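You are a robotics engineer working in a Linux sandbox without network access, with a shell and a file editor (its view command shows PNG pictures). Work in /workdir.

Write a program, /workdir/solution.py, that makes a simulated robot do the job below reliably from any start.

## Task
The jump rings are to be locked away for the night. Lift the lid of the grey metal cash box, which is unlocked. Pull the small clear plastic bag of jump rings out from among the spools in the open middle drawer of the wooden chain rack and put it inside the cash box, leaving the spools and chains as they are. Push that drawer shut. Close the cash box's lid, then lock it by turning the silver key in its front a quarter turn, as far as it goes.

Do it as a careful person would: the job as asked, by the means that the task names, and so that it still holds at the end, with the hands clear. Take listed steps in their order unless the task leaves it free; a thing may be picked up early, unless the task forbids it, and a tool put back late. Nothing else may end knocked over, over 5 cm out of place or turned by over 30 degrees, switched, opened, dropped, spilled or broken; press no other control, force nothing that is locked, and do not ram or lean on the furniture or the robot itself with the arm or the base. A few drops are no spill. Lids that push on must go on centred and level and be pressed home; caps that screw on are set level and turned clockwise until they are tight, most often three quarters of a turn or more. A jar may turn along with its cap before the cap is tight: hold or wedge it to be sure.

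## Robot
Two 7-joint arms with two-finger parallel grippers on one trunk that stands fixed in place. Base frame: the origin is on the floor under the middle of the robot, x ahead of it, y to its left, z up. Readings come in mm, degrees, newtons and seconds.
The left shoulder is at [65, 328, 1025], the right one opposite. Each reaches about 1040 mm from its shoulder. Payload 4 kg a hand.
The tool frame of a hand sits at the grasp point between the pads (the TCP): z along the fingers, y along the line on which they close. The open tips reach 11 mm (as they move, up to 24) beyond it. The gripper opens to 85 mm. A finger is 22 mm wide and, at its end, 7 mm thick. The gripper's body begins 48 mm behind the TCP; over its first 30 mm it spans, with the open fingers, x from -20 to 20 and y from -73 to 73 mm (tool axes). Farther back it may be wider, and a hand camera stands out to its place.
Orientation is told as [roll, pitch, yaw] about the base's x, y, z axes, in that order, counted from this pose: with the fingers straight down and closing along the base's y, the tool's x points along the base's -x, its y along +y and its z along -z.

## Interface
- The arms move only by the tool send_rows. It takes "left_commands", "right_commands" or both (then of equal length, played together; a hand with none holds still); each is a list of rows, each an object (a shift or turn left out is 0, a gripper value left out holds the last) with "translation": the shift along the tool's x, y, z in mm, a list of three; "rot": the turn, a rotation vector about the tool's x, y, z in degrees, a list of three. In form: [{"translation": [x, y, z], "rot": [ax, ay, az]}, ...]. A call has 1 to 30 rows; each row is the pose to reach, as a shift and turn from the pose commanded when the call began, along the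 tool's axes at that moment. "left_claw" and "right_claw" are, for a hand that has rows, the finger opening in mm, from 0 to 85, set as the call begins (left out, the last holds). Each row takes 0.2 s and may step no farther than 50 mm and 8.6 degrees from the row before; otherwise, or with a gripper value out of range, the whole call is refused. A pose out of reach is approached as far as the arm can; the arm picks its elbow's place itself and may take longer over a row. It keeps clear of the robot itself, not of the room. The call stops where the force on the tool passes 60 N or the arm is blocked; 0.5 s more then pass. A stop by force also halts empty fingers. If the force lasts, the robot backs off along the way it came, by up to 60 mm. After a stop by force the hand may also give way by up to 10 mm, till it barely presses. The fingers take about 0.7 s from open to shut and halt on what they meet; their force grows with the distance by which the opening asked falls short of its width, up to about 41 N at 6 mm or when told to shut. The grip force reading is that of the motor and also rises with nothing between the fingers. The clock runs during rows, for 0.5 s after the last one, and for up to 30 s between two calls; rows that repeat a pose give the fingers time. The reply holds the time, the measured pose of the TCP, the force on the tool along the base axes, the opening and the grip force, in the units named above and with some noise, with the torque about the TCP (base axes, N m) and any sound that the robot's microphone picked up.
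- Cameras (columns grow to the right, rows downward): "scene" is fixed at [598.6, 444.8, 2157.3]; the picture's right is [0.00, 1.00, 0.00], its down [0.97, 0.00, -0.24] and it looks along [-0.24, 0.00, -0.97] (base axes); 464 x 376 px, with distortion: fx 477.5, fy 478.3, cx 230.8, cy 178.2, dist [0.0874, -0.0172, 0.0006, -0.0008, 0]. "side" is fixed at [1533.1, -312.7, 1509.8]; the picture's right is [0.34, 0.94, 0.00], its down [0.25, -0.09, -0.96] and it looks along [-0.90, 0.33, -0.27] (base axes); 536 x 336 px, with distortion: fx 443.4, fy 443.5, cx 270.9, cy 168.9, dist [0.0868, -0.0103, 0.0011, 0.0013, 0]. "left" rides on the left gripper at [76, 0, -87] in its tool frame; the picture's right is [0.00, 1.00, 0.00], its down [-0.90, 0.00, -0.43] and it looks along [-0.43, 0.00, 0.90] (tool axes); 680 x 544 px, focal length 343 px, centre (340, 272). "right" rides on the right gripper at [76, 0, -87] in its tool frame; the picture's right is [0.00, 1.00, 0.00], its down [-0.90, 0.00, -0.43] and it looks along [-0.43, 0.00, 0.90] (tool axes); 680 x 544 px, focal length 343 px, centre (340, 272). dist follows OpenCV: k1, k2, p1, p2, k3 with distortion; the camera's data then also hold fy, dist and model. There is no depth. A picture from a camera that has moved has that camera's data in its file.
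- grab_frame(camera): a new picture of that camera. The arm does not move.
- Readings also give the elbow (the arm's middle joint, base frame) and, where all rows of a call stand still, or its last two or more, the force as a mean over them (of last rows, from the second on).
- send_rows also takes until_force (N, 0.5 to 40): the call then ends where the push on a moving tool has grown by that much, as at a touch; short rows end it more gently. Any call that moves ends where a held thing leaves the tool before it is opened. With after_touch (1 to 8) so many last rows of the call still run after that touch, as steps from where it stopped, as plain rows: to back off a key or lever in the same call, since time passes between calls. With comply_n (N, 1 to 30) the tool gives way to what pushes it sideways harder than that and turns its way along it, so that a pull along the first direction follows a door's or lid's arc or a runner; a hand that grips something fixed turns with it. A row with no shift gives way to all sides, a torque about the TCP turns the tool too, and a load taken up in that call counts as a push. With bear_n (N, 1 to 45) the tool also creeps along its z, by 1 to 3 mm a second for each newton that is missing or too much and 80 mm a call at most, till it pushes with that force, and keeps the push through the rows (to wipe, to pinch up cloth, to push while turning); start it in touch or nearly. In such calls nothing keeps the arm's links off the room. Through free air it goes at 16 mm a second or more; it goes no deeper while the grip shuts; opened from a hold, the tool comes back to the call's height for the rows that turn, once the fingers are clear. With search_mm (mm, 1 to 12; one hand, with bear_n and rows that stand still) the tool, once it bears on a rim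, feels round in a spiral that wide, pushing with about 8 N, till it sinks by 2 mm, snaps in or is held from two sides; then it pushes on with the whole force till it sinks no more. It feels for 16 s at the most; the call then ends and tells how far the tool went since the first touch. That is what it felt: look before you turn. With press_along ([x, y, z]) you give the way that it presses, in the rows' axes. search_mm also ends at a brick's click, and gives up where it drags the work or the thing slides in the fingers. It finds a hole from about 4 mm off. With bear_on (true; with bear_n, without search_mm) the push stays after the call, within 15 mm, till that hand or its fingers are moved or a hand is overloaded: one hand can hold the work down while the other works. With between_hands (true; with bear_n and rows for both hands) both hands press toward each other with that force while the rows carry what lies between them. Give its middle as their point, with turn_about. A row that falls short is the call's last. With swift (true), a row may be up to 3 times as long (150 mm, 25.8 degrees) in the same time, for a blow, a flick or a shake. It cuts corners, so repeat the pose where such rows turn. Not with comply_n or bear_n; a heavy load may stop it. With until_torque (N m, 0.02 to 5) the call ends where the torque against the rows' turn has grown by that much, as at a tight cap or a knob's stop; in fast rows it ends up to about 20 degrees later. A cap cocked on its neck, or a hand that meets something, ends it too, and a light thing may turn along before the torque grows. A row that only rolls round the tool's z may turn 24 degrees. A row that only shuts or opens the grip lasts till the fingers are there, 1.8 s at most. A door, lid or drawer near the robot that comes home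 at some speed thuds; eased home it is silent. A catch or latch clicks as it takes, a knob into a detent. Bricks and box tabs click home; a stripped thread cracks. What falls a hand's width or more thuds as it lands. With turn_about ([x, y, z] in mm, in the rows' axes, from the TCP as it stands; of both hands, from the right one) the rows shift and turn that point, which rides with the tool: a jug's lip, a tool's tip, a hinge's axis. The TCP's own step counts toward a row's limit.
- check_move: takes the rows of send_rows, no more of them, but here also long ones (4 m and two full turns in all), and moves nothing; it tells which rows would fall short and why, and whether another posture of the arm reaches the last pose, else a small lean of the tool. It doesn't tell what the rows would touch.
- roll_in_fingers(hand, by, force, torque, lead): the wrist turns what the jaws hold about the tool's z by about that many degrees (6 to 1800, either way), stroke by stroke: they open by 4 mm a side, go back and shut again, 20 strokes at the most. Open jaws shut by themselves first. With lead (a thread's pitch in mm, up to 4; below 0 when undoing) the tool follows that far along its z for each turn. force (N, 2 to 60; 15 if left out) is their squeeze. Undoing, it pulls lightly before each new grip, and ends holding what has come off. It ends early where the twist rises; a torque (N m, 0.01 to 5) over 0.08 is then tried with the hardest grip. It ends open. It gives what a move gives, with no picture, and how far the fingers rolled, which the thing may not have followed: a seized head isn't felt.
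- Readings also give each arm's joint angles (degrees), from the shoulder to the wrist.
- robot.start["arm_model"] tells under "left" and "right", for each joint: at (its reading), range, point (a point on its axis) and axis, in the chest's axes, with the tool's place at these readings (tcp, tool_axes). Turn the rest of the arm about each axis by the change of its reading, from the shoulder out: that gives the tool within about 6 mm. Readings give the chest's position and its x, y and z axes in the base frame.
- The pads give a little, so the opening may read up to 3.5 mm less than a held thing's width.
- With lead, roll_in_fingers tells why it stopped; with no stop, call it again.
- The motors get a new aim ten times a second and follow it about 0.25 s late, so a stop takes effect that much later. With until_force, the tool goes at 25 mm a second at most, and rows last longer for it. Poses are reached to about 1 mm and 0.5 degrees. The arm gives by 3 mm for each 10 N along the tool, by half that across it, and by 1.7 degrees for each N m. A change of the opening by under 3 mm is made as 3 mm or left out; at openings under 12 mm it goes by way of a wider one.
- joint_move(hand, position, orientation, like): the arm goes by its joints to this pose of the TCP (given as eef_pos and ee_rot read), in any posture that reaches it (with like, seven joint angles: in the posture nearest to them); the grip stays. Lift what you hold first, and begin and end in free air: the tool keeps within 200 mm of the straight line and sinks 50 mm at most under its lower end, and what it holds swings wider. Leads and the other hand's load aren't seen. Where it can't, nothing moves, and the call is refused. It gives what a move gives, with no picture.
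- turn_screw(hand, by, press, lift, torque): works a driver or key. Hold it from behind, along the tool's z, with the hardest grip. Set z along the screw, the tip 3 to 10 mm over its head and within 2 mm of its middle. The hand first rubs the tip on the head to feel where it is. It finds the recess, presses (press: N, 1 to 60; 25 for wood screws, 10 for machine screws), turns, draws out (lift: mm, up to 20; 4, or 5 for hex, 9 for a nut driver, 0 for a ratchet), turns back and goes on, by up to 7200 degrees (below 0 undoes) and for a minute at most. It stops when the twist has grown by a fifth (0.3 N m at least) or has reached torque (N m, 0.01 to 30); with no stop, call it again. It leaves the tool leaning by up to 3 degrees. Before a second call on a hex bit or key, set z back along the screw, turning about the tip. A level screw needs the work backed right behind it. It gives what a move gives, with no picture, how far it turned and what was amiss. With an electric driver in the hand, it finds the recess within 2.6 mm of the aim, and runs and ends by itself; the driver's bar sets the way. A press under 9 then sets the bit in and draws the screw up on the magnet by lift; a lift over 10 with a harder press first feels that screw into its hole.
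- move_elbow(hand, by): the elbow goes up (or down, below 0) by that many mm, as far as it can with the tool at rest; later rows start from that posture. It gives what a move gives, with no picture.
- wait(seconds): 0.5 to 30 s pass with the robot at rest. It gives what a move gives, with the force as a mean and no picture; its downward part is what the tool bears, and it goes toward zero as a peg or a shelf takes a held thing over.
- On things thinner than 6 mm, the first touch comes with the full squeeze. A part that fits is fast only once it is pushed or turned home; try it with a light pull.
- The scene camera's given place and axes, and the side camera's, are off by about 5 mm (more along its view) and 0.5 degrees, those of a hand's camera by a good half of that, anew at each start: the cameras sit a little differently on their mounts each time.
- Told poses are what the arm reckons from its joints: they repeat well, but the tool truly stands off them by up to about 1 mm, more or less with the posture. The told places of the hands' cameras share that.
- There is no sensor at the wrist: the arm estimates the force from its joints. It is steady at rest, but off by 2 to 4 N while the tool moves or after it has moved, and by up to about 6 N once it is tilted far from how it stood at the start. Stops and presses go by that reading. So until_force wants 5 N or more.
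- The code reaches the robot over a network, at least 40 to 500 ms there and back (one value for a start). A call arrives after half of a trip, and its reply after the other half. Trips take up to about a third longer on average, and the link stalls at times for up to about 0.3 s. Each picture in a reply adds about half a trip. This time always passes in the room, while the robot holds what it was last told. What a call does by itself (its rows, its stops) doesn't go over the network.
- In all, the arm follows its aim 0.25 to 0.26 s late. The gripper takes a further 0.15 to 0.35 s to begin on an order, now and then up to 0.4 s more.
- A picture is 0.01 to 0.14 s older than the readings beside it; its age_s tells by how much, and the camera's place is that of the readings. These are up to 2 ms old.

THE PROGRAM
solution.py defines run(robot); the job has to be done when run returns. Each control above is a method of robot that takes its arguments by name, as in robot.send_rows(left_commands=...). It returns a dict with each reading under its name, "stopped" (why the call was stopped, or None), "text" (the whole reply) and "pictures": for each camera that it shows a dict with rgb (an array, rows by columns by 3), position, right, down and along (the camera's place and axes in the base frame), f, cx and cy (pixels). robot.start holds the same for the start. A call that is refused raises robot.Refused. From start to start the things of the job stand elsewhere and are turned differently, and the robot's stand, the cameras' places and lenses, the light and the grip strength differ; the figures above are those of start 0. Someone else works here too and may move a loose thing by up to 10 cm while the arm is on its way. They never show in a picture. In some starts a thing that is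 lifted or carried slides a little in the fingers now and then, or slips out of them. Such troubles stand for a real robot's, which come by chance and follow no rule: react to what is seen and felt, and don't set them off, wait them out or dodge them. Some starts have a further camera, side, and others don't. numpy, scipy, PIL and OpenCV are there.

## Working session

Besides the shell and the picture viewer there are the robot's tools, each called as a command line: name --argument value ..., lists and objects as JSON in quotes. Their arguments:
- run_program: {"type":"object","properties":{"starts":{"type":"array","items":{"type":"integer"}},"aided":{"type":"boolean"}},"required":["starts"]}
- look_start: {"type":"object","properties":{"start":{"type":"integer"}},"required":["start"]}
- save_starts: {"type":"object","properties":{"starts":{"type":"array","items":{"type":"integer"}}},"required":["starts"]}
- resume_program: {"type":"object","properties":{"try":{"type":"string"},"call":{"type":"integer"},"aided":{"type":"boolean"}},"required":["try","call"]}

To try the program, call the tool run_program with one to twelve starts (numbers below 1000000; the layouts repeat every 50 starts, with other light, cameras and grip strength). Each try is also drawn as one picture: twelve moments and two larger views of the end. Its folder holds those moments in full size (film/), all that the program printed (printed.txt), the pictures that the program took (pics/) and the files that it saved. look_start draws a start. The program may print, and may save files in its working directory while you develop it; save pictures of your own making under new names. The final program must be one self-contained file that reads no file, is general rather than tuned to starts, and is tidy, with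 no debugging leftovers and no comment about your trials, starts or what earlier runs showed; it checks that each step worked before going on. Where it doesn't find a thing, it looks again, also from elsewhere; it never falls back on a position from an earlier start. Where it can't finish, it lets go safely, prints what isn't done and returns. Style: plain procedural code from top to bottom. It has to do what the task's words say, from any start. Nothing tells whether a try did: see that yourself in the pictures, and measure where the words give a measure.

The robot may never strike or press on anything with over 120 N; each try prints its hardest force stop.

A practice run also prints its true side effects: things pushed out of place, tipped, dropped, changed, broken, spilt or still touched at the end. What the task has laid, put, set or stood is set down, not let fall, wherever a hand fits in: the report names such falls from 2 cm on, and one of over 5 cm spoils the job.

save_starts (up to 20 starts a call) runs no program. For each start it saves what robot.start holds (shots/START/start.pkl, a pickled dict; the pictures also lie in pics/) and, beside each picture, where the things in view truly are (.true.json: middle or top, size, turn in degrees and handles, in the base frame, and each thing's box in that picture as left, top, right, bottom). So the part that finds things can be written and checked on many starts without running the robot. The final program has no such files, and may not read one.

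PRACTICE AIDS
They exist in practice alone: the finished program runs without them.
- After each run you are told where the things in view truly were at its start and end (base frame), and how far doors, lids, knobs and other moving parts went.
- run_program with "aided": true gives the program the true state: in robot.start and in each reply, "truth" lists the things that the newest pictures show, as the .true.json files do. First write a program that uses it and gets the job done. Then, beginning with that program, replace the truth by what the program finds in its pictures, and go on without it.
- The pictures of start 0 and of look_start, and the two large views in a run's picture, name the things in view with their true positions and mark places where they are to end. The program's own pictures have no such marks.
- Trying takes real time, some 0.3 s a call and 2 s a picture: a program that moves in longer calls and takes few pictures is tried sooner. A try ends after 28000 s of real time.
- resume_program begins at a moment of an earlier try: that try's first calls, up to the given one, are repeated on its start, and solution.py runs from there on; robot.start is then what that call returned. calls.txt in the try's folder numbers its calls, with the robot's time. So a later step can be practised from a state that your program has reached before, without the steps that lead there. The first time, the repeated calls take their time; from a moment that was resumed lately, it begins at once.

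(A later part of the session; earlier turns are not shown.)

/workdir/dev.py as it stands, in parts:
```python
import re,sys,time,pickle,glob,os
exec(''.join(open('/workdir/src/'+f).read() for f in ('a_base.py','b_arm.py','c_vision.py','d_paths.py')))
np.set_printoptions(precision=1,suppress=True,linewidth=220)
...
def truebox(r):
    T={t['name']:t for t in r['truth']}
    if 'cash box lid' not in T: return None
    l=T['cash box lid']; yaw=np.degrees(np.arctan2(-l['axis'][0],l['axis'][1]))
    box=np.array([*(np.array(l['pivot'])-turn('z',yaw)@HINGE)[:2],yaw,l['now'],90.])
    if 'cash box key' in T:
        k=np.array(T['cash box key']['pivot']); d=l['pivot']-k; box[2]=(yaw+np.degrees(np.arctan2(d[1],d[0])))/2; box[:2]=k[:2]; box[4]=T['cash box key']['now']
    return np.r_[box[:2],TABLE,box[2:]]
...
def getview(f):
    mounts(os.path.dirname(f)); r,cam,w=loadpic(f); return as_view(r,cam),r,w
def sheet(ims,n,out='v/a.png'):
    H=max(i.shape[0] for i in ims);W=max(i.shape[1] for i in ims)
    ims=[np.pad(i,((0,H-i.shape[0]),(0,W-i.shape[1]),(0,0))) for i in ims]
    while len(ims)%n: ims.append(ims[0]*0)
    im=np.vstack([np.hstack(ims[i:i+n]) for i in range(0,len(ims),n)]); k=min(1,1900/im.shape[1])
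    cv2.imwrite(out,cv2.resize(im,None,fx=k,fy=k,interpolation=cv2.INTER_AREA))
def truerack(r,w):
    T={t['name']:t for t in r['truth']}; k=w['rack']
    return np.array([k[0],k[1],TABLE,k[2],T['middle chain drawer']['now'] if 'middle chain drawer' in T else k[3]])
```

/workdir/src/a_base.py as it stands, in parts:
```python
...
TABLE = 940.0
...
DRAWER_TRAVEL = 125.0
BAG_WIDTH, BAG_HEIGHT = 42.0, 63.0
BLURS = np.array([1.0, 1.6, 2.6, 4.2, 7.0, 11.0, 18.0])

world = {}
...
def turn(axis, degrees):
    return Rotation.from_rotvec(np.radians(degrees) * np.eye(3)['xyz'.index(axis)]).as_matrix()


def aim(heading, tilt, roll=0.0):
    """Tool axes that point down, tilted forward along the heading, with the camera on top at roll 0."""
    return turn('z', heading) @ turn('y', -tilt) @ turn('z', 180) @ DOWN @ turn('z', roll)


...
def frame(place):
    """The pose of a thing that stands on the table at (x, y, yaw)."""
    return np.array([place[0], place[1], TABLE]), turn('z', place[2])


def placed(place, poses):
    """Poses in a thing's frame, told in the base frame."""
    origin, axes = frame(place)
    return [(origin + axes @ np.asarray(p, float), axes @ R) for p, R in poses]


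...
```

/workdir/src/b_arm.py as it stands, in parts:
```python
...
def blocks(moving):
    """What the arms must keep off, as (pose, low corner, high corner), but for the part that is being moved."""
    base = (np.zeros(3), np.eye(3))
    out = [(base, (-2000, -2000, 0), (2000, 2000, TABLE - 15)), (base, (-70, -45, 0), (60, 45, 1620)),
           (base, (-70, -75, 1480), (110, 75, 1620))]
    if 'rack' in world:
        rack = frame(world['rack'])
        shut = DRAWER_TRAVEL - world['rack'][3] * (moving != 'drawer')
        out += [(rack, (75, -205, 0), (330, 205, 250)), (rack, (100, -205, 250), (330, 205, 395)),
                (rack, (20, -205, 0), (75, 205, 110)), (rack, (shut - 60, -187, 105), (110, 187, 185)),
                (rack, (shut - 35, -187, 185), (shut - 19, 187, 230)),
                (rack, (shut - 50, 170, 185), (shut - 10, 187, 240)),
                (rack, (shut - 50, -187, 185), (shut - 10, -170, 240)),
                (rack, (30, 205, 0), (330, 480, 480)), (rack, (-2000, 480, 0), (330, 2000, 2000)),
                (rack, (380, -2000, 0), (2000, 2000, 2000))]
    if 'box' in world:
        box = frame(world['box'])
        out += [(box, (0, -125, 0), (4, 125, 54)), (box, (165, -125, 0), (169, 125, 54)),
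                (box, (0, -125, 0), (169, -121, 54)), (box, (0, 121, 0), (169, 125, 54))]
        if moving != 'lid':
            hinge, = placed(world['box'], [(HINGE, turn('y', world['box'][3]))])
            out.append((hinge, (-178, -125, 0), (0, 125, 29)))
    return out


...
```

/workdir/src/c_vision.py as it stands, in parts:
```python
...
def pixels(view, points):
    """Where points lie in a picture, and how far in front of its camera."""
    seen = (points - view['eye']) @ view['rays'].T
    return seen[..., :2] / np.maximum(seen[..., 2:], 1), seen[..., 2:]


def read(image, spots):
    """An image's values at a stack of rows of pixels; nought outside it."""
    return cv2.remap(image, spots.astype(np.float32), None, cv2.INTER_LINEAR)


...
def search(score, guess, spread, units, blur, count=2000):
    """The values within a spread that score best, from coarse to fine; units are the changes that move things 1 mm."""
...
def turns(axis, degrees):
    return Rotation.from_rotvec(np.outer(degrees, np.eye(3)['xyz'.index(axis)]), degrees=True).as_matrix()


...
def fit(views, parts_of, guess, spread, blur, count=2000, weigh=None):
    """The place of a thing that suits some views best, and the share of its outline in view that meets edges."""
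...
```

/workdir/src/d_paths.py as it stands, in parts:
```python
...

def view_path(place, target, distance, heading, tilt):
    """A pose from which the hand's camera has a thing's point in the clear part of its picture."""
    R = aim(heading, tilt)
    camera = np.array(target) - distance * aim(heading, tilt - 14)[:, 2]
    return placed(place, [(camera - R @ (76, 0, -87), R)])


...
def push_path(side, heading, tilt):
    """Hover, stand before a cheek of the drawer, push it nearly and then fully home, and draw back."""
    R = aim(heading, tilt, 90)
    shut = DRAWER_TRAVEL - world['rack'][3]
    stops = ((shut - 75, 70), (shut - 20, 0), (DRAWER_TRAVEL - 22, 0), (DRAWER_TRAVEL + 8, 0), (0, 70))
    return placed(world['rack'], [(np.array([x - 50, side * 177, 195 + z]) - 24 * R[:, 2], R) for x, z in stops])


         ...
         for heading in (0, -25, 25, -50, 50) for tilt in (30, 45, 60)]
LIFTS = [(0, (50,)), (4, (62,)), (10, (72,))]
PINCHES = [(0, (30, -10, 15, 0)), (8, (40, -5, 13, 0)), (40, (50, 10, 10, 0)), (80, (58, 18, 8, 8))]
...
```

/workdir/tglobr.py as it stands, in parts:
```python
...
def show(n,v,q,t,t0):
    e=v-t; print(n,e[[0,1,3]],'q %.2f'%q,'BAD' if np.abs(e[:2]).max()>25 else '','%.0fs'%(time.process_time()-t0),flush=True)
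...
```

```bash
cd /workdir; cat > tloc.py <<'E'
from dev import *
rng=np.random.default_rng(1)
for pat in sys.argv[1:]:
  print('==',pat)
  for run in sorted(glob.glob('runs/009*')):
    f=glob.glob(run+'/'+pat+'*.png')[0]; v,r,w=getview(f); t=truebox(r)
    if t is None: print(run,'no truth'); continue
    t0=time.process_time(); g=t+rng.uniform(-1,1,6)*(15,15,0,3,0,0); g[5]=45
    out=''
    if 'over.' in f:
        for lid in (0,105):
            g[4]=lid; x,q=fit([v],box_parts,g,(25,25,3,5,2,45),4,3000); out+=' | %s q%.2f'%(x-t if abs(lid-t[4])<10 else '',q)
    else:
        g=t+rng.uniform(-1,1,6)*(4,4,0,1,2,0); g[5]=45
        x,q=fit([v],box_parts,g,(6,6,3,2,4,45),2,3000); out=' %s q%.2f'%(x-t,q)
    print(run[-3:],'lid %.0f key %.0f'%tuple(t[4:]),out,'%.1fs'%(time.process_time()-t0),flush=True)
E
python tloc.py 05 07 26 06 > o1.txt & python tloc.py 22 23 24 25 > o2.txt; wait; cat o1.txt o2.txt
```

```text
== 05
100 lid -0 key 90  | [-1.1  0.5  2.2  0.7 -0.3 -7. ] q0.63 |  q0.21 0.7s
107 lid -0 key 90  | [ 0.2  0.3  0.2 -0.1 -0.3 -6.7] q0.60 |  q0.22 0.7s
108 lid -0 key 90  | [-1.1  1.1 -1.3 -0.   0.2 -4.5] q0.58 |  q0.19 0.7s
112 lid -0 key 90  | [  0.1   1.4  -0.1   0.4   0.2 -15.3] q0.59 |  q0.19 0.7s
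113 lid -0 key 90  | [ 0.6  1.3  0.6 -0.4  0.  -5.2] q0.53 |  q0.19 0.7s
121 lid -0 key 90  | [-0.9 -1.1 -1.2 -0.1  0.1 -8. ] q0.59 |  q0.19 0.7s
125 lid -0 key 90  | [ -0.1  -0.1   0.7   0.1   0.2 -11.3] q0.58 |  q0.18 0.7s
133 lid -0 key 90  | [-0.6  1.9  1.4 -0.  -0.3 -2.9] q0.60 |  q0.19 0.7s
136 lid -0 key 90  | [-0.5 -1.1  0.1  0.2  0.  -7.4] q0.55 |  q0.20 0.7s
139 lid -0 key 90  | [  0.7  -0.5   3.3   0.1  -0.7 -10.1] q0.51 |  q0.19 0.7s
142 lid -0 key 90  | [-0.3  0.5  0.2  0.2 -0.2  0.6] q0.58 |  q0.17 0.7s
147 lid -0 key 90  | [-1.4 -1.7 -1.4  0.1  0.6 -1.9] q0.54 |  q0.19 0.7s
== 07
100 lid 105 key 90  |  q0.37 | [ -1.2   3.4  -0.7  -0.    1.6 -19.5] q0.56 0.7s
107 lid 105 key 90  |  q0.43 | [ -1.8   1.4  -1.   -0.4   2.1 -15.1] q0.57 0.7s
108 lid 105 key 90  |  q0.36 | [-0.2  2.  -2.6 -0.2  1.2 -7.1] q0.55 0.7s
112 lid 105 key 90  |  q0.37 | [  0.7   3.3  -2.   -0.1   0.6 -18.2] q0.53 0.7s
113 lid 105 key 90  |  q0.37 | [  0.5   2.   -0.9  -0.2   1.5 -23.5] q0.51 0.7s
121 lid 105 key 90  |  q0.34 | [ -1.1  -0.2  -3.5  -0.3   1.6 -13. ] q0.55 0.7s
125 lid 105 key 90  |  q0.36 | [  0.3   0.7  -0.1  -0.3  -0.8 -18. ] q0.51 0.7s
133 lid 105 key 90  |  q0.36 | [  0.1   2.7  -1.6  -0.    1.  -25.5] q0.53 0.7s
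136 lid 105 key 90  |  q0.40 | [ 2.4 -1.4 -1.  -0.3  1.  -8.5] q0.56 0.7s
139 lid 105 key 90  |  q0.44 | [  3.    0.2  -1.    0.4   1.2 -19.6] q0.60 0.7s
142 lid 105 key 90  |  q0.33 | [ -0.7   0.8  -1.1   0.2  -0.5 -20.4] q0.52 0.7s
147 lid 105 key 90  |  q0.37 | [ -0.6  -0.9  -3.2  -0.4  -0.7 -19.1] q0.50 0.7s
== 26
100 lid -0 key -0  | [-1.7 -0.2  2.2  0.4 -0.2 -1.1] q0.61 |  q0.21 0.7s
107 lid -0 key -0  | [-0.7  0.4 -0.  -0.3 -0.2 16.1] q0.58 |  q0.19 0.7s
108 lid -0 key -0  | [-1.5  1.8 -0.9 -0.4  0.3  1.3] q0.63 |  q0.19 0.7s
112 lid -0 key -0  | [ 0.1  1.1  0.2  0.3  0.1 -1.1] q0.61 |  q0.20 0.7s
113 lid -0 key -0  | [-0.3  1.6  0.3 -0.3  0.  21.5] q0.51 |  q0.17 0.7s
121 lid -0 key -0  | [-0.9 -1.2 -0.6 -0.4  0.3  2.4] q0.60 |  q0.19 0.7s
125 lid -0 key -0  | [-0.   0.2  1.4 -0.1 -0.3  4.3] q0.55 |  q0.21 0.7s
133 lid -0 key 0  | [-1.3  2.1  1.1 -0.4 -0.1  4.4] q0.57 |  q0.19 0.7s
136 lid -0 key 0  | [-0.5 -1.4  0.8  0.1 -0.1  1.7] q0.55 |  q0.20 0.7s
139 lid -0 key -0  | [-0.1 -0.5  2.2  0.1 -0.3  2.3] q0.53 |  q0.19 0.7s
142 lid -0 key 0  | [-0.2  0.4  0.3  0.3 -0.2  4.9] q0.52 |  q0.18 0.7s
147 lid -0 key -0  | [-1.7 -1.6 -0.7  0.1  0.3  8.2] q0.51 |  q0.17 0.7s
== 06
100 lid -0 key 90  [  0.8   0.5  -0.6  -0.2  -0.5 -55.1] q0.64 0.3s
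107 lid -0 key 90  [ -0.2   0.9   0.9  -0.3  -0.2 -23.2] q0.61 0.3s
108 lid -0 key 90  [ -1.4   1.4  -0.9  -0.   -0.3 -55.1] q0.59 0.3s
112 lid -0 key 90  [ -1.5   1.4   0.5   0.2  -0.3 -43.1] q0.62 0.3s
113 lid -0 key 90  [  0.4  -1.8   0.4  -0.6  -0.3 -40.9] q0.60 0.3s
121 lid -0 key 90  [ -0.6   0.6  -2.5  -0.1   0.  -46.4] q0.63 0.3s
125 lid -0 key 90  [  0.3  -0.4   1.   -0.3  -0.1 -52.5] q0.60 0.3s
133 lid -0 key 90  [  1.1  -0.4   1.2  -0.1  -0.2 -20.9] q0.65 0.3s
136 lid -0 key 90  [ 0.2 -2.4  0.8 -0.2 -0.1 -3.4] q0.58 0.3s
139 lid -0 key 90  [ -0.3  -1.4   1.4   0.2  -0.3 -69.1] q0.64 0.3s
142 lid -0 key 90  [ -0.9  -0.4  -0.2  -0.1  -0.3 -29.2] q0.58 0.3s
147 lid -0 key 90  [  0.5  -0.3   0.1   0.2  -0.  -32.1] q0.60 0.3s
== 22
100 lid -0 key 90  | [-0.9  2.2  1.9  0.  -0.6  2.4] q0.65 |  q0.23 0.7s
107 lid -0 key 90  | [-0.4 -0.8  0.5 -0.4  0.2 -8.7] q0.68 |  q0.29 0.7s
108 lid -0 key 90  | [-1.5  1.1 -0.4 -0.1 -0.1 -4. ] q0.62 |  q0.23 0.7s
112 lid -0 key 90  | [ -0.4   1.6   1.1   0.1  -0.  -10.2] q0.69 |  q0.29 0.7s
113 lid -0 key 90  | [ 0.1 -0.2  0.1 -0.1 -0.  -5.1] q0.65 |  q0.26 0.7s
121 lid -0 key 90  | [-1.3 -0.7 -0.6 -0.1  0.1  8.6] q0.66 |  q0.28 0.7s
125 lid -0 key 90  | [  0.1   0.3   2.6  -0.1  -0.5 -12.7] q0.66 |  q0.27 0.7s
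133 lid -0 key 90  | [ -0.4   1.    0.8  -0.2  -0.1 -17.3] q0.66 |  q0.30 0.7s
136 lid -0 key 90  | [ -0.7  -0.5   0.8   0.1  -0.3 -12.9] q0.64 |  q0.26 0.7s
139 lid -0 key 90  | [-0.1 -0.2  3.   0.  -0.6 -8.7] q0.66 |  q0.26 0.7s
142 lid -0 key 90  | [-0.7  0.2  0.3  0.4 -0.2 -5.4] q0.66 |  q0.31 0.7s
147 lid -0 key 90  | [-0.4 -1.2 -0.5  0.1 -0.2 -8.6] q0.60 |  q0.22 0.7s
== 23
100 lid -0 key 90  [-0.5  1.4  1.1  0.2 -0.5 -9.3] q0.70 0.3s
107 lid -0 key 90  [ 0.3 -0.8  0.8 -0.3 -0.  -6.1] q0.69 0.3s
108 lid -0 key 90  [ -1.4   1.   -0.5  -0.1  -0.1 -11.6] q0.70 0.3s
112 lid -0 key 90  [-0.2  1.2  3.2  0.2 -0.5 -6.3] q0.68 0.3s
113 lid -0 key 90  [ -0.3  -0.5   1.3  -0.3  -0.5 -13.5] q0.67 0.3s
121 lid -0 key 90  [-1.1  0.2  1.2 -0.2 -0.4 -9.2] q0.68 0.3s
125 lid -0 key 90  [-0.1  0.2  0.4 -0.1 -0.3  4. ] q0.68 0.3s
133 lid -0 key 90  [  0.    0.4   0.8  -0.3  -0.3 -16. ] q0.69 0.4s
136 lid -0 key 90  [-1.7 -0.8 -1.3  0.  -0.3 -3. ] q0.65 0.3s
139 lid -0 key 90  [-0.5 -0.   1.1 -0.  -0.4 -6.4] q0.62 0.3s
142 lid -0 key 90  [-0.8 -0.5  1.7  0.3 -0.4 -0.6] q0.71 0.3s
147 lid -0 key 90  [-1.1 -0.1 -0.9 -0.  -0.  -3.5] q0.69 0.3s
== 24
100 lid -0 key 48  | [-1.9  0.7  1.9  0.6 -0.3  1.2] q0.62 |  q0.31 0.7s
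107 lid -0 key 48  | [-0.6 -0.3  1.2 -0.5 -0.  -0.4] q0.63 |  q0.28 0.7s
108 lid -0 key 48  | [-1.2  1.2 -0.9 -0.6  0.1  3.2] q0.58 |  q0.29 0.7s
112 lid -0 key 47  | [ 0.2  1.   0.3  0.2  0.1 -0.8] q0.59 |  q0.27 0.7s
113 lid -0 key 48  | [ 0.2  0.5 -0.1 -0.4 -0.2 -1.1] q0.60 |  q0.30 0.7s
121 lid -0 key 48  | [-1.6 -1.2  0.4 -0.1 -0.1 -1.8] q0.61 |  q0.29 0.7s
125 lid -0 key 49  | [ 0.3 -0.2  2.3 -0.1 -0.4 -5.3] q0.60 |  q0.31 0.7s
133 lid -0 key 48  | [-0.4  0.8  0.9 -0.1 -0.3 -0.3] q0.64 |  q0.29 0.7s
136 lid -0 key 48  | [-1.1  0.   0.8 -0.1 -0.3 -6.1] q0.57 |  q0.27 0.7s
139 lid -0 key 48  | [-0.3  0.2  2.8  0.2 -0.5 -4.9] q0.55 |  q0.25 0.7s
142 lid -0 key 48  | [-0.   0.4  0.2  0.3 -0.1  2.9] q0.61 |  q0.31 0.7s
147 lid -0 key 47  | [-1.3 -1.5 -0.3  0.1  0.1  2. ] q0.54 |  q0.27 0.7s
== 25
100 lid -0 key 48  [-0.2 -0.3  1.   0.8 -0.4  5.8] q0.63 0.3s
107 lid -0 key 48  [-0.4 -0.4  1.6 -0.4 -0.2 -2.5] q0.63 0.3s
108 lid -0 key 48  [-0.7  0.  -0.8 -0.3  0.1 -0.4] q0.62 0.3s
112 lid -0 key 47  [-0.5 -0.5 -0.6  0.3  0.4 -1.7] q0.63 0.3s
113 lid -0 key 48  [-0.2  1.8  0.9 -0.2 -0.3  5.3] q0.57 0.3s
121 lid -0 key 48  [-0.8 -5.7 -3.1  0.1  0.4 31.5] q0.60 0.3s
125 lid -0 key 49  [ 1.4 -3.6  0.1 -0.  -0.4 27. ] q0.57 0.3s
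133 lid -0 key 48  [-0.4 -0.8  0.9 -0.2 -0.2  1.1] q0.61 0.3s
136 lid -0 key 48  [-1.2  0.   0.5 -0.1 -0.4  4.3] q0.58 0.3s
139 lid -0 key 48  [-3.8 -2.5 -0.3  0.3 -0.3 26.2] q0.55 0.3s
142 lid -0 key 48  [ 0.7 -6.5 -3.5  0.4  0.2 42.4] q0.57 0.3s
147 lid -0 key 47  [-0.9 -1.6  0.4  0.1 -0.   3.1] q0.64 0.3s
```

```bash
cd /workdir; cat > tloc.py <<'E'
from dev import *
rng=np.random.default_rng(1)
for pat in sys.argv[1:]:
  E=[];E2=[]
  for run in sorted(glob.glob('runs/009*')):
    f=glob.glob(run+'/'+pat+'*.png')[0]; v,r,w=getview(f)
    if 'rack' in f:
        t=truerack(r,w); g=t+rng.uniform(-1,1,5)*(15,15,0,3,3)
        x,q=fit([v],rack_parts,g,(25,25,3,5,8),4,3000); E.append(np.r_[(x-t)[:3]@turn('z',t[3]),(x-t)[3:],100*q])
        x,q=fit([v],rack_parts,g,(25,25,0,5,8),4,3000); E2.append(np.r_[(x-t)[:3]@turn('z',t[3]),(x-t)[3:],100*q])
    else:
        t=truebox(r); g=t+rng.uniform(-1,1,6)*(4,4,0,1,2,0); free=4*(10<t[4]<100)
        if not free: g[4]=t[4]
        x,q=fit([v],box_parts,g,(6,6,3,2,free,0),2,3000); E.append(np.r_[(x-t)[:3]@turn('z',t[3]),(x-t)[3:5],100*q])
        x,q=fit([v],box_parts,g,(6,6,0,2,free,0),2,3000); E2.append(np.r_[(x-t)[:3]@turn('z',t[3]),(x-t)[3:5],100*q])
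  print('==',os.path.basename(f),t[4])
  for e in (E,E2): e=np.array(e); print('  mean',e.mean(0),'std',e.std(0),'min',e.min(0),'max',e.max(0),flush=True)
E
python tloc.py 05 06 07 18 19 20 21 22 24 13 > o1.txt & python tloc.py 08 09 10 16 17 > o2.txt; wait; cat o1.txt o2.txt
```

```text
== 05_right_boxover.png -0.0
  mean [-0.2  0.3  0.3  0.1  0.  56.7] std [0.6 1.1 1.2 0.3 0.  3.4] min [-1.  -2.  -1.4 -0.4  0.  49.4] max [ 0.9  2.1  2.7  0.7  0.  62. ]
  mean [-0.   0.2  0.   0.1  0.  55.2] std [0.9 1.1 0.  0.3 0.  4.3] min [-1.5 -1.8  0.  -0.4  0.  43. ] max [ 1.7  1.9  0.   0.7  0.  59.6]
== 06_right_boxlip.png -0.0
  mean [-0.2 -0.3 -0.  -0.1  0.  60.5] std [1.1 0.9 1.  0.2 0.  2.4] min [-2.4 -1.8 -2.3 -0.5  0.  57. ] max [ 2.1  1.4  1.2  0.2  0.  65.1]
  mean [-0.3 -0.3  0.  -0.1  0.  59.2] std [1.8 0.8 0.  0.2 0.  2.4] min [-3.1 -1.8  0.  -0.5  0.  54.7] max [ 2.7  1.2  0.   0.2  0.  63.2]
== 07_right_boxover.png 105.0
  mean [ 0.2  1.4 -1.4 -0.2  0.  53.7] std [1.3 1.1 1.3 0.2 0.  2.6] min [-1.6 -0.9 -3.6 -0.4  0.  50. ] max [ 2.6  2.7  0.9  0.4  0.  58.8]
  mean [-0.4  0.9  0.  -0.2  0.  53.1] std [1.5 1.3 0.  0.2 0.  2.9] min [-2.4 -2.   0.  -0.4  0.  47.9] max [ 2.1  2.7  0.   0.4  0.  58.8]
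== 18_left_boxover.png 105.0
  mean [ 0.6  1.  -0.8 -0.   0.  55.1] std [1.2 2.  1.2 0.3 0.  2.1] min [-1.4 -2.4 -2.1 -0.4  0.  51.9] max [ 3.2  3.5  1.6  0.4  0.  58.3]
  mean [ 0.2  0.9  0.  -0.   0.  54.6] std [1.4 1.6 0.  0.3 0.  2. ] min [-1.9 -2.4  0.  -0.5  0.  51.1] max [ 2.9  2.9  0.   0.4  0.  57.7]
== 19_right_boxrim.png 105.0
  mean [ 1.1  0.5  3.  -0.2  0.  60.9] std [1.4 1.4 1.3 0.3 0.  2.5] min [-1.9 -2.4  0.7 -0.6  0.  57.4] max [ 3.3  2.8  4.5  0.4  0.  64.5]
  mean [ 2.9  0.7  0.  -0.2  0.  52.6] std [1.8 1.5 0.  0.3 0.  4.2] min [-0.3 -2.3  0.  -0.7  0.  47.3] max [ 7.2  3.   0.   0.5  0.  61.3]
== 20_right_boxrest.png 54.8
  mean [ 0.9  0.7  0.3 -0.3  0.5 59.4] std [1.3 0.8 1.3 0.2 0.3 1.7] min [-1.1 -0.3 -1.4 -0.8  0.  56.5] max [ 3.3  2.2  2.7  0.   1.  62.1]
  mean [ 1.1  1.   0.  -0.4  0.6 59. ] std [1.8 0.7 0.  0.3 0.3 1.7] min [-2.4 -0.6  0.  -1.   0.1 56.7] max [ 5.1  2.1  0.  -0.   1.1 62.2]
== 21_right_boxhalf.png 28.5
  mean [ 1.  -0.4  1.6 -0.1 -0.6 38.9] std [4.1 0.8 1.  0.2 0.9 2.4] min [-2.6 -1.7 -0.2 -0.5 -2.9 34.2] max [11.9  1.3  3.6  0.3  0.2 45.1]
  mean [ 1.6 -0.2  0.  -0.1 -0.2 36.8] std [3.1 0.8 0.  0.2 0.7 2.7] min [-2.4 -1.5  0.  -0.5 -1.7 32.8] max [ 8.   1.4  0.   0.3  1.3 41.8]
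== 22_right_boxkeyhover.png -0.0
  mean [-0.4  0.1  0.3 -0.   0.  64.6] std [0.7 0.9 0.8 0.2 0.  2.8] min [-1.6 -1.2 -0.9 -0.4  0.  59.6] max [ 0.8  1.9  1.8  0.4  0.  69.1]
  mean [-0.3  0.   0.  -0.   0.  63.5] std [0.8 0.9 0.  0.2 0.  2.8] min [-2.  -0.9  0.  -0.3  0.  59.1] max [ 1.2  1.8  0.   0.4  0.  67.4]
== 24_right_boxkeyhover.png -0.0
  mean [-0.6  0.1  0.5 -0.   0.  59.2] std [0.5 1.  0.8 0.3 0.  2.9] min [-1.6 -1.6 -0.6 -0.6  0.  54. ] max [ 0.1  1.9  1.6  0.6  0.  63.5]
  mean [-0.4 -0.1  0.  -0.   0.  58. ] std [0.6 1.  0.  0.3 0.  3.5] min [-1.6 -1.6  0.  -0.6  0.  49.7] max [ 0.5  1.2  0.   0.6  0.  63.3]
== 13_left_boxlay.png 105.0
  mean [ 0.9  2.2  2.1 -0.1  0.  63.9] std [1.3 2.2 2.4 0.4 0.  2.5] min [-2.1 -1.8 -4.6 -0.7  0.  58.1] max [ 3.2  6.2  4.9  0.9  0.  67.7]
  mean [ 0.4  1.3  0.  -0.1  0.  60.8] std [1.6 1.9 0.  0.4 0.  3.2] min [-2.1 -2.   0.  -1.1  0.  55.5] max [ 4.   5.3  0.   0.6  0.  67.7]
== 08_left_rackover.png 125.0
  mean [-0.5  0.5  0.2 -0.  -0.4 47. ] std [0.6 1.6 0.8 0.2 0.2 2.1] min [-1.4 -2.5 -0.6 -0.6 -0.7 43. ] max [ 0.6  3.4  2.4  0.3  0.  49.3]
  mean [-0.1  0.8  0.  -0.  -0.2 45.9] std [1.3 1.8 0.  0.2 0.9 3.3] min [-2.  -2.4  0.  -0.5 -0.9 40. ] max [ 2.8  4.1  0.   0.3  2.1 49.4]
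== 09_left_rackover2.png 125.0
  mean [ 0.4  1.2 -0.9  0.   0.4 46.7] std [2.8 3.6 1.9 0.2 1.8 2.1] min [-2.6 -2.2 -5.  -0.5 -1.5 42.3] max [ 7.9  9.1  1.5  0.4  5.4 50.1]
  mean [-0.4  0.5  0.  -0.  -0.3 46.1] std [1.4 2.1 0.  0.3 0.8 1.7] min [-2.7 -2.2  0.  -0.6 -1.6 43. ] max [ 2.9  3.9  0.   0.4  1.8 49.1]
== 10_left_rackhover.png 125.0
  mean [ 2.6  4.2 -4.7  0.  -1.8 46.5] std [1.5 2.7 3.  0.2 3.9 1.6] min [-0.6 -0.9 -8.6 -0.4 -6.9 43.9] max [ 4.8  7.3 -0.4  0.3  3.6 48.8]
  mean [-0.8  0.9  0.  -0.5 -3.  44. ] std [2.4 1.8 0.  1.  5.5 3.2] min [ -7.9  -2.3   0.   -3.8 -11.   36.3] max [ 2.1  3.7  0.   0.2  3.5 49. ]
== 16_left_rackpush.png 125.0
  mean [ 1.  -1.  -2.1  0.2  1.8 50. ] std [6.  2.3 2.  0.2 4.6 4. ] min [-5.9 -3.8 -5.4 -0.  -6.  41.4] max [12.3  4.6  0.6  0.7 10.6 54.3]
  mean [-5.7 -2.6  0.   0.4 -2.1 49.2] std [6.2 1.9 0.  0.2 3.2 4.7] min [-20.7  -7.6   0.   -0.   -7.9  38.5] max [ 3.8  0.8  0.   0.8  2.9 57.1]
== 17_left_rackshut.png 0.0
  mean [ 4.2  2.8 -2.4 -0.   2.8 42. ] std [2.9 3.3 2.4 0.3 3.1 2.4] min [-0.6 -1.8 -5.2 -0.6  0.2 36.4] max [10.5  7.7  1.5  0.3  9.5 45.8]
  mean [ 3.2  0.8  0.  -0.   3.5 43.2] std [4.8 1.8 0.  0.3 4.1 2.3] min [-2.1 -1.6  0.  -0.6 -0.5 39.5] max [10.1  4.1  0.   0.3  9.1 46.6]
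```

```bash
cd /workdir; cat > tin.py <<'E'
from dev import *
def floor(v,box):
    A=turn('z',box[3]); o=box[:3]+A@(169,124,3.5)
    warp=v['rays']@np.column_stack([-A[:,1],-A[:,0],o-v['eye']])
    return cv2.warpPerspective(v['rgb'],warp,(249,169),flags=cv2.INTER_LINEAR|cv2.WARP_INVERSE_MAP)
ims=[]
for run in sorted(glob.glob('runs/009*')):
    for pat in ('07','15','18'):
        v,r,w=getview(glob.glob(run+'/'+pat+'*.png')[0]); ims.append(cv2.resize(floor(v,truebox(r))[:,:,::-1],None,fx=1.25,fy=1.25))
sheet(ims,6)
E
python tin.py; grep -h -E "LOOK (19|20|21|22)" runs/009_start1{00,07,08,12,13,21}/log.txt | cut -c1-80
```

```text
   LOOK 19_left_boxrim key 90.0 box [447.  347.   55.2 105. ] rack [149.2 657.2 
   LOOK 20_left_boxrest key 90.0 box [447.  347.   55.1  55.4] rack [149.2 657.2
   LOOK 21_left_boxhalf key 90.0 box [444.  346.   54.   27.8] rack [149.2 657.2
   LOOK 22_left_boxkeyhover key 90.0 box [444.  346.   53.9  -0. ] rack [149.2 6
   LOOK 19_left_boxrim key 90.0 box [461.  -12.    8.3 105. ] rack [471. 409.  -
   LOOK 20_left_boxrest key 90.0 box [460.  -12.    8.1  54.9] rack [471. 409.  
   LOOK 21_left_boxhalf key 90.0 box [457.  -11.    7.3  27.9] rack [471. 409.  
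   LOOK 22_left_boxkeyhover key 90.0 box [457.  -11.    7.3  -0. ] rack [471. 40
   LOOK 19_right_boxrim key 90.0 box [ 742.  -163.     0.9  105. ] rack [721. 25
   LOOK 20_right_boxrest key 90.0 box [ 741.  -163.     0.5   55.1] rack [721. 2
   LOOK 21_right_boxhalf key 90.0 box [ 739.  -163.    -0.5   28.1] rack [721. 2
   LOOK 22_right_boxkeyhover key 90.0 box [ 739.  -163.    -0.5   -0. ] rack [72
   LOOK 19_right_boxrim key 90.0 box [ 601.  -218.   -38.1  105. ] rack [904.2  
   LOOK 20_right_boxrest key 90.0 box [ 600.  -216.   -38.9   55.1] rack [904.2 
   LOOK 21_right_boxhalf key 90.0 box [ 598.  -212.   -40.4   28.9] rack [904.2 
   LOOK 22_left_boxkeyhover key 90.0 box [ 598.  -212.   -40.5   -0. ] rack [904
   LOOK 19_right_boxrim key 90.0 box [ 530.  -278.     6.4  105. ] rack [521. 25
   LOOK 20_right_boxrest key 90.0 box [ 529.  -278.     5.9   56. ] rack [521. 2
   LOOK 21_right_boxhalf key 90.0 box [ 526.  -278.     5.1   28. ] rack [521. 2
   LOOK 22_right_boxkeyhover key 90.0 box [ 526.  -278.     5.1   -0. ] rack [52
   LOOK 19_right_boxrim key 90.0 box [ 724.  -270.     1.1  105. ] rack [721. 25
   LOOK 20_right_boxrest key 90.0 box [ 723.  -269.     0.6   55.3] rack [721. 2
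   LOOK 21_right_boxhalf key 90.0 box [ 720.  -268.    -0.6   28.2] rack [721. 2
   LOOK 22_right_boxkeyhover key 90.0 box [ 720.  -269.    -0.5   -0. ] rack [72
```

View /workdir/v/a.png

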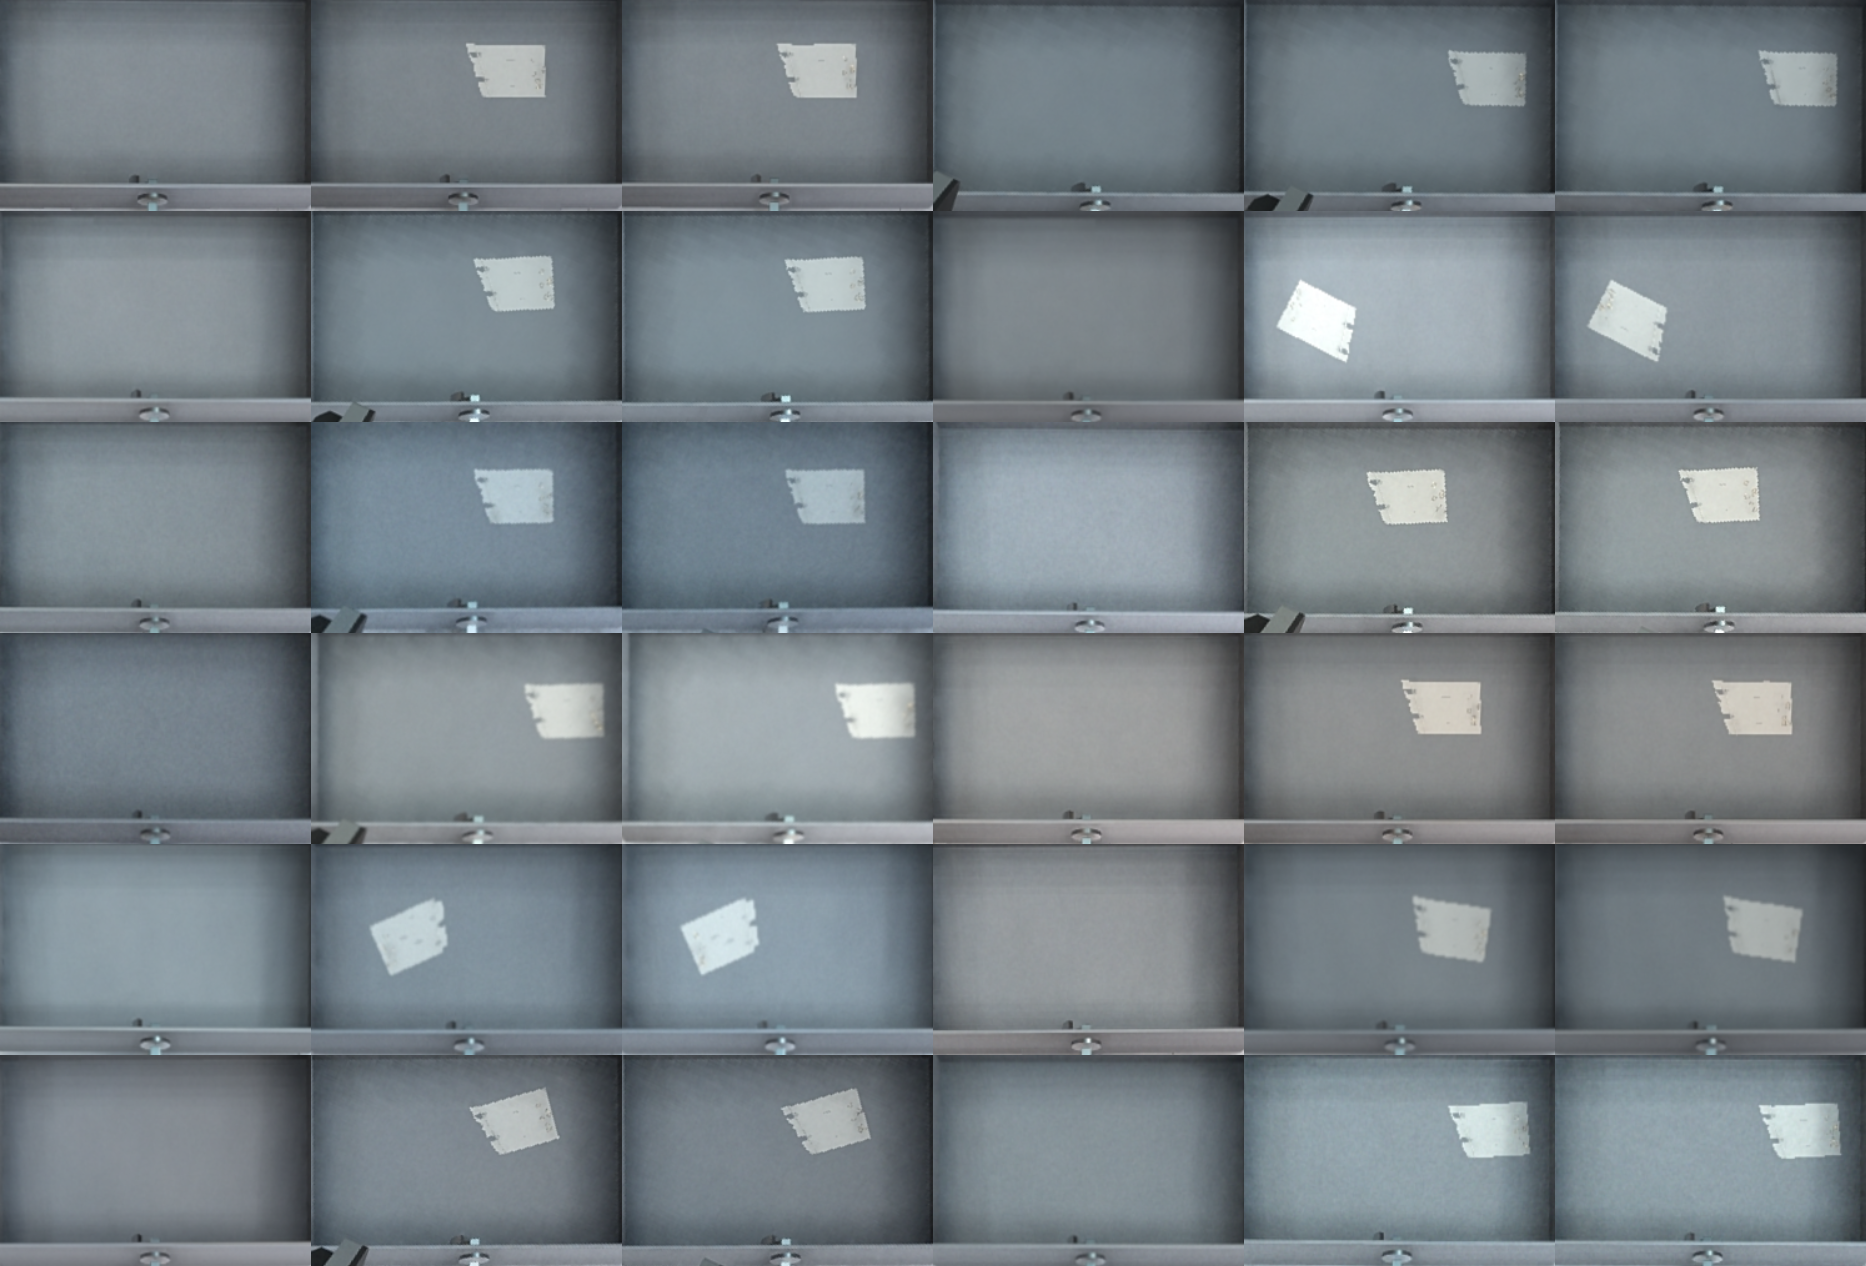

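```bash
cd /workdir; cp -r src src_aided; python - <<'E'
import re
def sub(f,a,b,n=1):
    s=open(f).read(); assert s.count(a)>=1,(f,a); open(f,'w').write(s.replace(a,b))
A,B,C,D=('src/'+f for f in ('a_base.py','b_arm.py','c_vision.py','d_paths.py'))
sub(A,'''    """The pose of a thing that stands on the table at (x, y, yaw)."""
    return np.array([place[0], place[1], TABLE]), turn('z', place[2])''','''    """The pose of a thing at (x, y, z, yaw, ...)."""
    return np.array(place[:3], float), turn('z', place[3])''')
sub(A,'BAG_WIDTH, BAG_HEIGHT = 42.0, 63.0\n','DRAWER_FLOOR = 140.0\nBAG_WIDTH, BAG_HEIGHT = 42.0, 63.0\n')
sub(B,"world['rack'][3] * (moving","world['rack'][4] * (moving")
sub(B,"turn('y', world['box'][3])","turn('y', world['box'][4])")
sub(D,"shut = DRAWER_TRAVEL - world['rack'][3]","shut = DRAWER_TRAVEL - world['rack'][4]")
sub(D,"side * 177","side * 180")
sub(D,'''def view_path(place, target, distance, heading, tilt):
    """A pose from which the hand's camera has a thing's point in the clear part of its picture."""
    R = aim(heading, tilt)
    camera = np.array(target) - distance * aim(heading, tilt - 14)[:, 2]
    return placed(place, [(camera - R @ (76, 0, -87), R)])
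''','''def view_path(place, target, distance, heading, tilt, steeper=14):
    """A pose from which the hand's camera has a thing's point in the clear part of its picture."""
    R = aim(heading, tilt)
    camera = np.array(target) - distance * aim(heading, tilt - steeper)[:, 2]
    return placed(place, [(camera - R @ (76, 0, -87), R)])


def scan_path(middle, heading, tilt):
    """Three poses side by side that look steeply down into the drawer."""
    targets = [(35, middle, 200) + aside * turn('z', heading)[:, 1] for aside in (-45, 0, 45)]
    return [view_path(world['rack'], target, 230, heading, tilt, 22)[0] for target in targets]
''')
sub(D,"LIFTS = [","SCANS = [(abs(heading) / 6 + (tilt - 32), (heading, tilt))\n         for heading in (0, -25, 25) for tilt in (32, 42, 52, 62)]\nLIFTS = [")
open(C,'a').write('''

# ---------------------------------------------------------------- the bag

def slivers(view, distance):
    """What is under 6 mm wide and bluer than the wood round it, at several blurs."""
    tone = cv2.GaussianBlur(view['rgb'].astype(np.float32), (0, 0), 0.6)
    cool = np.log((tone[..., 2] + 12) / (tone[..., 0] + 12))
    size = 2 * round(3 * view['f'] / distance) + 1
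    thin = cv2.morphologyEx(cool, cv2.MORPH_TOPHAT, cv2.getStructuringElement(cv2.MORPH_ELLIPSE, (size, size)))
    thin = np.clip((thin - 0.04) / 0.14, 0, 1) * view['fields'][0][..., 2]
    return [cv2.GaussianBlur(thin, (0, 0), blur) for blur in BLURS]


def fit_bag(views, place, spread, count):
    """The middle of the upright bag's top edge and its yaw, near a place, and how clearly it shows (0 to 1)."""
    origin, axes = frame(place)
    distance = np.linalg.norm(views[0]['eye'] - origin)
    images = [slivers(view, distance) for view in views]
    points = np.array([(x, 0, -z) for z in (1, 9, 17) for x in np.linspace(-19.5, 19.5, 12)]
                      + [(x, 0, -1) for x in np.linspace(22.5, 37, 6)])

    def score(values, blur):
        spots = origin + (values[:, None, :3] + points @ turns('z', values[:, 3]).transpose(0, 2, 1)) @ axes.T
        level = np.abs(np.log(BLURS * distance / blur / views[0]['f'])).argmin()
        seen = np.array([read(image[level], pixels(view, spots)[0]) for view, image in zip(views, images)])
        thirds, beyond = seen[..., :36].reshape(len(views), -1, 3, 3, 4).mean(4), seen[..., 36:].mean(2)
        marks = 0.25 * thirds[:, :, 0].mean(2) + 0.45 * thirds.mean((2, 3)) + 0.3 * thirds.mean(2).min(2) - beyond / 2
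        return np.sort(marks, 0)[-2:].mean(0)
    values = search(score, np.zeros(4), np.array(spread), (1, 1, 1, 2.5), 2.5, count)
    return np.r_[origin + axes @ values[:3], place[3] + values[3]], score(values[None], 0.5)[0]


def from_above(view, place, low, high):
    """A level rectangle of a thing at 1 mm a pixel: its points in the base frame, their colours, and which show."""
    origin, axes = frame(place)
    points = origin + np.mgrid[low[0]:high[0], low[1]:high[1], low[2]:low[2] + 1][..., 0].transpose(1, 2, 0) @ axes.T
    spots, _ = pixels(view, points)
    return points, read(view['rgb'], spots), read(view['fields'][0], spots)[..., 2] > 0.5


def pale_area(view):
    """The area (square mm) of the largest pale patch on that part of the box's floor that its walls leave in view."""
    origin, axes = frame(world['box'])
    points, rgb, clear = from_above(view, world['box'], (6, -119, 4), (165, 119))
    rim = (points + (view['eye'] - points) * 50 / (view['eye'][2] - points[..., 2:]) - origin) @ axes
    clear &= (rim[..., 0] > 9) & (np.abs(rim[..., 1]) < 117)
    light = cv2.GaussianBlur(np.log(rgb[..., 0].astype(np.float32) + 10), (0, 0), 1.5)
    pale = cv2.morphologyEx(light * clear, cv2.MORPH_TOPHAT, np.ones((55, 55))) > 0.18
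    pale = cv2.morphologyEx(pale.astype(np.uint8), cv2.MORPH_OPEN, np.ones((13, 13)))
    return cv2.connectedComponentsWithStats(pale)[2][1:, cv2.CC_STAT_AREA].max(initial=0)
''')
E
cat > tin.py <<'E'
from dev import *
for run in sorted(glob.glob('runs/009*')):
    out=[]
    for pat in ('07','15','18'):
        v,r,w=getview(glob.glob(run+'/'+pat+'*.png')[0]); world['box']=truebox(r); out.append(int(pale_area(v)))
    print(run,out)
E
python tin.py
cat > twide.py <<'E'
from dev import *
rng=np.random.default_rng(1)
for pat in sys.argv[1:]:
  out=[]; t0=time.process_time()
  for run in sorted(glob.glob('runs/009*')):
    f=glob.glob(run+'/'+pat+'*.png')[0]; v,r,w=getview(f); t=truebox(r)
    for k in range(2):
        g=t+rng.uniform(-1,1,6)*(80,80,0,15,0,0); g[5]=45
        x,q=fit([v],box_parts,g,(120,120,3,25,0,45),10,20000); e=np.linalg.norm((x-t)[:3]); out.append('%.0f/%.2f'%(e,q))
  print(pat,*out,'%.1f'%((time.process_time()-t0)/24),flush=True)
E
python twide.py 05 07 19 > o1.txt & python twide.py 06 22 13 > o2.txt; wait; cat o1.txt o2.txt
```

```text
runs/009_start100 [0, 2224, 2273]
runs/009_start107 [0, 2212, 2201]
runs/009_start108 [0, 2184, 2182]
runs/009_start112 [0, 2215, 2231]
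runs/009_start113 [0, 2263, 2254]
runs/009_start121 [0, 2161, 2175]
runs/009_start125 [0, 2248, 2286]
runs/009_start133 [0, 2202, 2208]
runs/009_start136 [0, 2360, 2332]
runs/009_start139 [0, 2310, 2318]
runs/009_start142 [0, 2152, 2195]
runs/009_start147 [0, 2204, 2230]
05 2/0.62 2/0.62 0/0.60 0/0.59 2/0.57 2/0.57 1/0.58 1/0.58 2/0.53 2/0.53 2/0.59 2/0.59 1/0.58 1/0.58 2/0.60 2/0.60 1/0.55 1/0.55 3/0.49 3/0.49 1/0.57 1/0.57 3/0.53 3/0.53 0.6
07 3/0.56 4/0.56 3/0.57 3/0.57 4/0.54 3/0.54 4/0.53 4/0.53 2/0.51 2/0.51 4/0.55 4/0.55 1/0.51 1/0.51 3/0.52 3/0.52 3/0.56 3/0.56 3/0.59 3/0.59 1/0.52 1/0.52 3/0.50 3/0.50 0.9
19 210/0.28 208/0.29 5/0.60 208/0.26 17/0.56 16/0.56 44/0.43 45/0.42 16/0.52 16/0.52 46/0.33 18/0.55 33/0.42 47/0.40 33/0.43 34/0.43 35/0.43 41/0.38 45/0.49 45/0.49 3/0.62 3/0.62 39/0.43 39/0.43 0.9
06 1/0.62 59/0.38 57/0.38 57/0.38 60/0.36 3/0.57 2/0.60 54/0.37 59/0.38 2/0.59 3/0.62 63/0.38 65/0.36 65/0.36 63/0.41 63/0.41 2/0.57 2/0.57 63/0.35 58/0.35 63/0.33 63/0.35 68/0.39 68/0.38 0.6
22 2/0.60 2/0.60 1/0.68 1/0.68 2/0.62 2/0.62 2/0.69 2/0.69 0/0.65 0/0.66 1/0.66 1/0.66 1/0.65 1/0.66 1/0.66 1/0.66 1/0.63 1/0.63 2/0.65 2/0.65 1/0.66 1/0.66 2/0.59 2/0.59 0.7
13 5/0.64 5/0.64 7/0.65 6/0.66 1/0.64 1/0.64 12/0.47 12/0.47 24/0.43 6/0.60 2/0.66 2/0.66 4/0.66 44/0.52 27/0.37 27/0.37 5/0.61 5/0.61 5/0.62 6/0.62 5/0.65 5/0.65 50/0.42 29/0.45 0.9
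```

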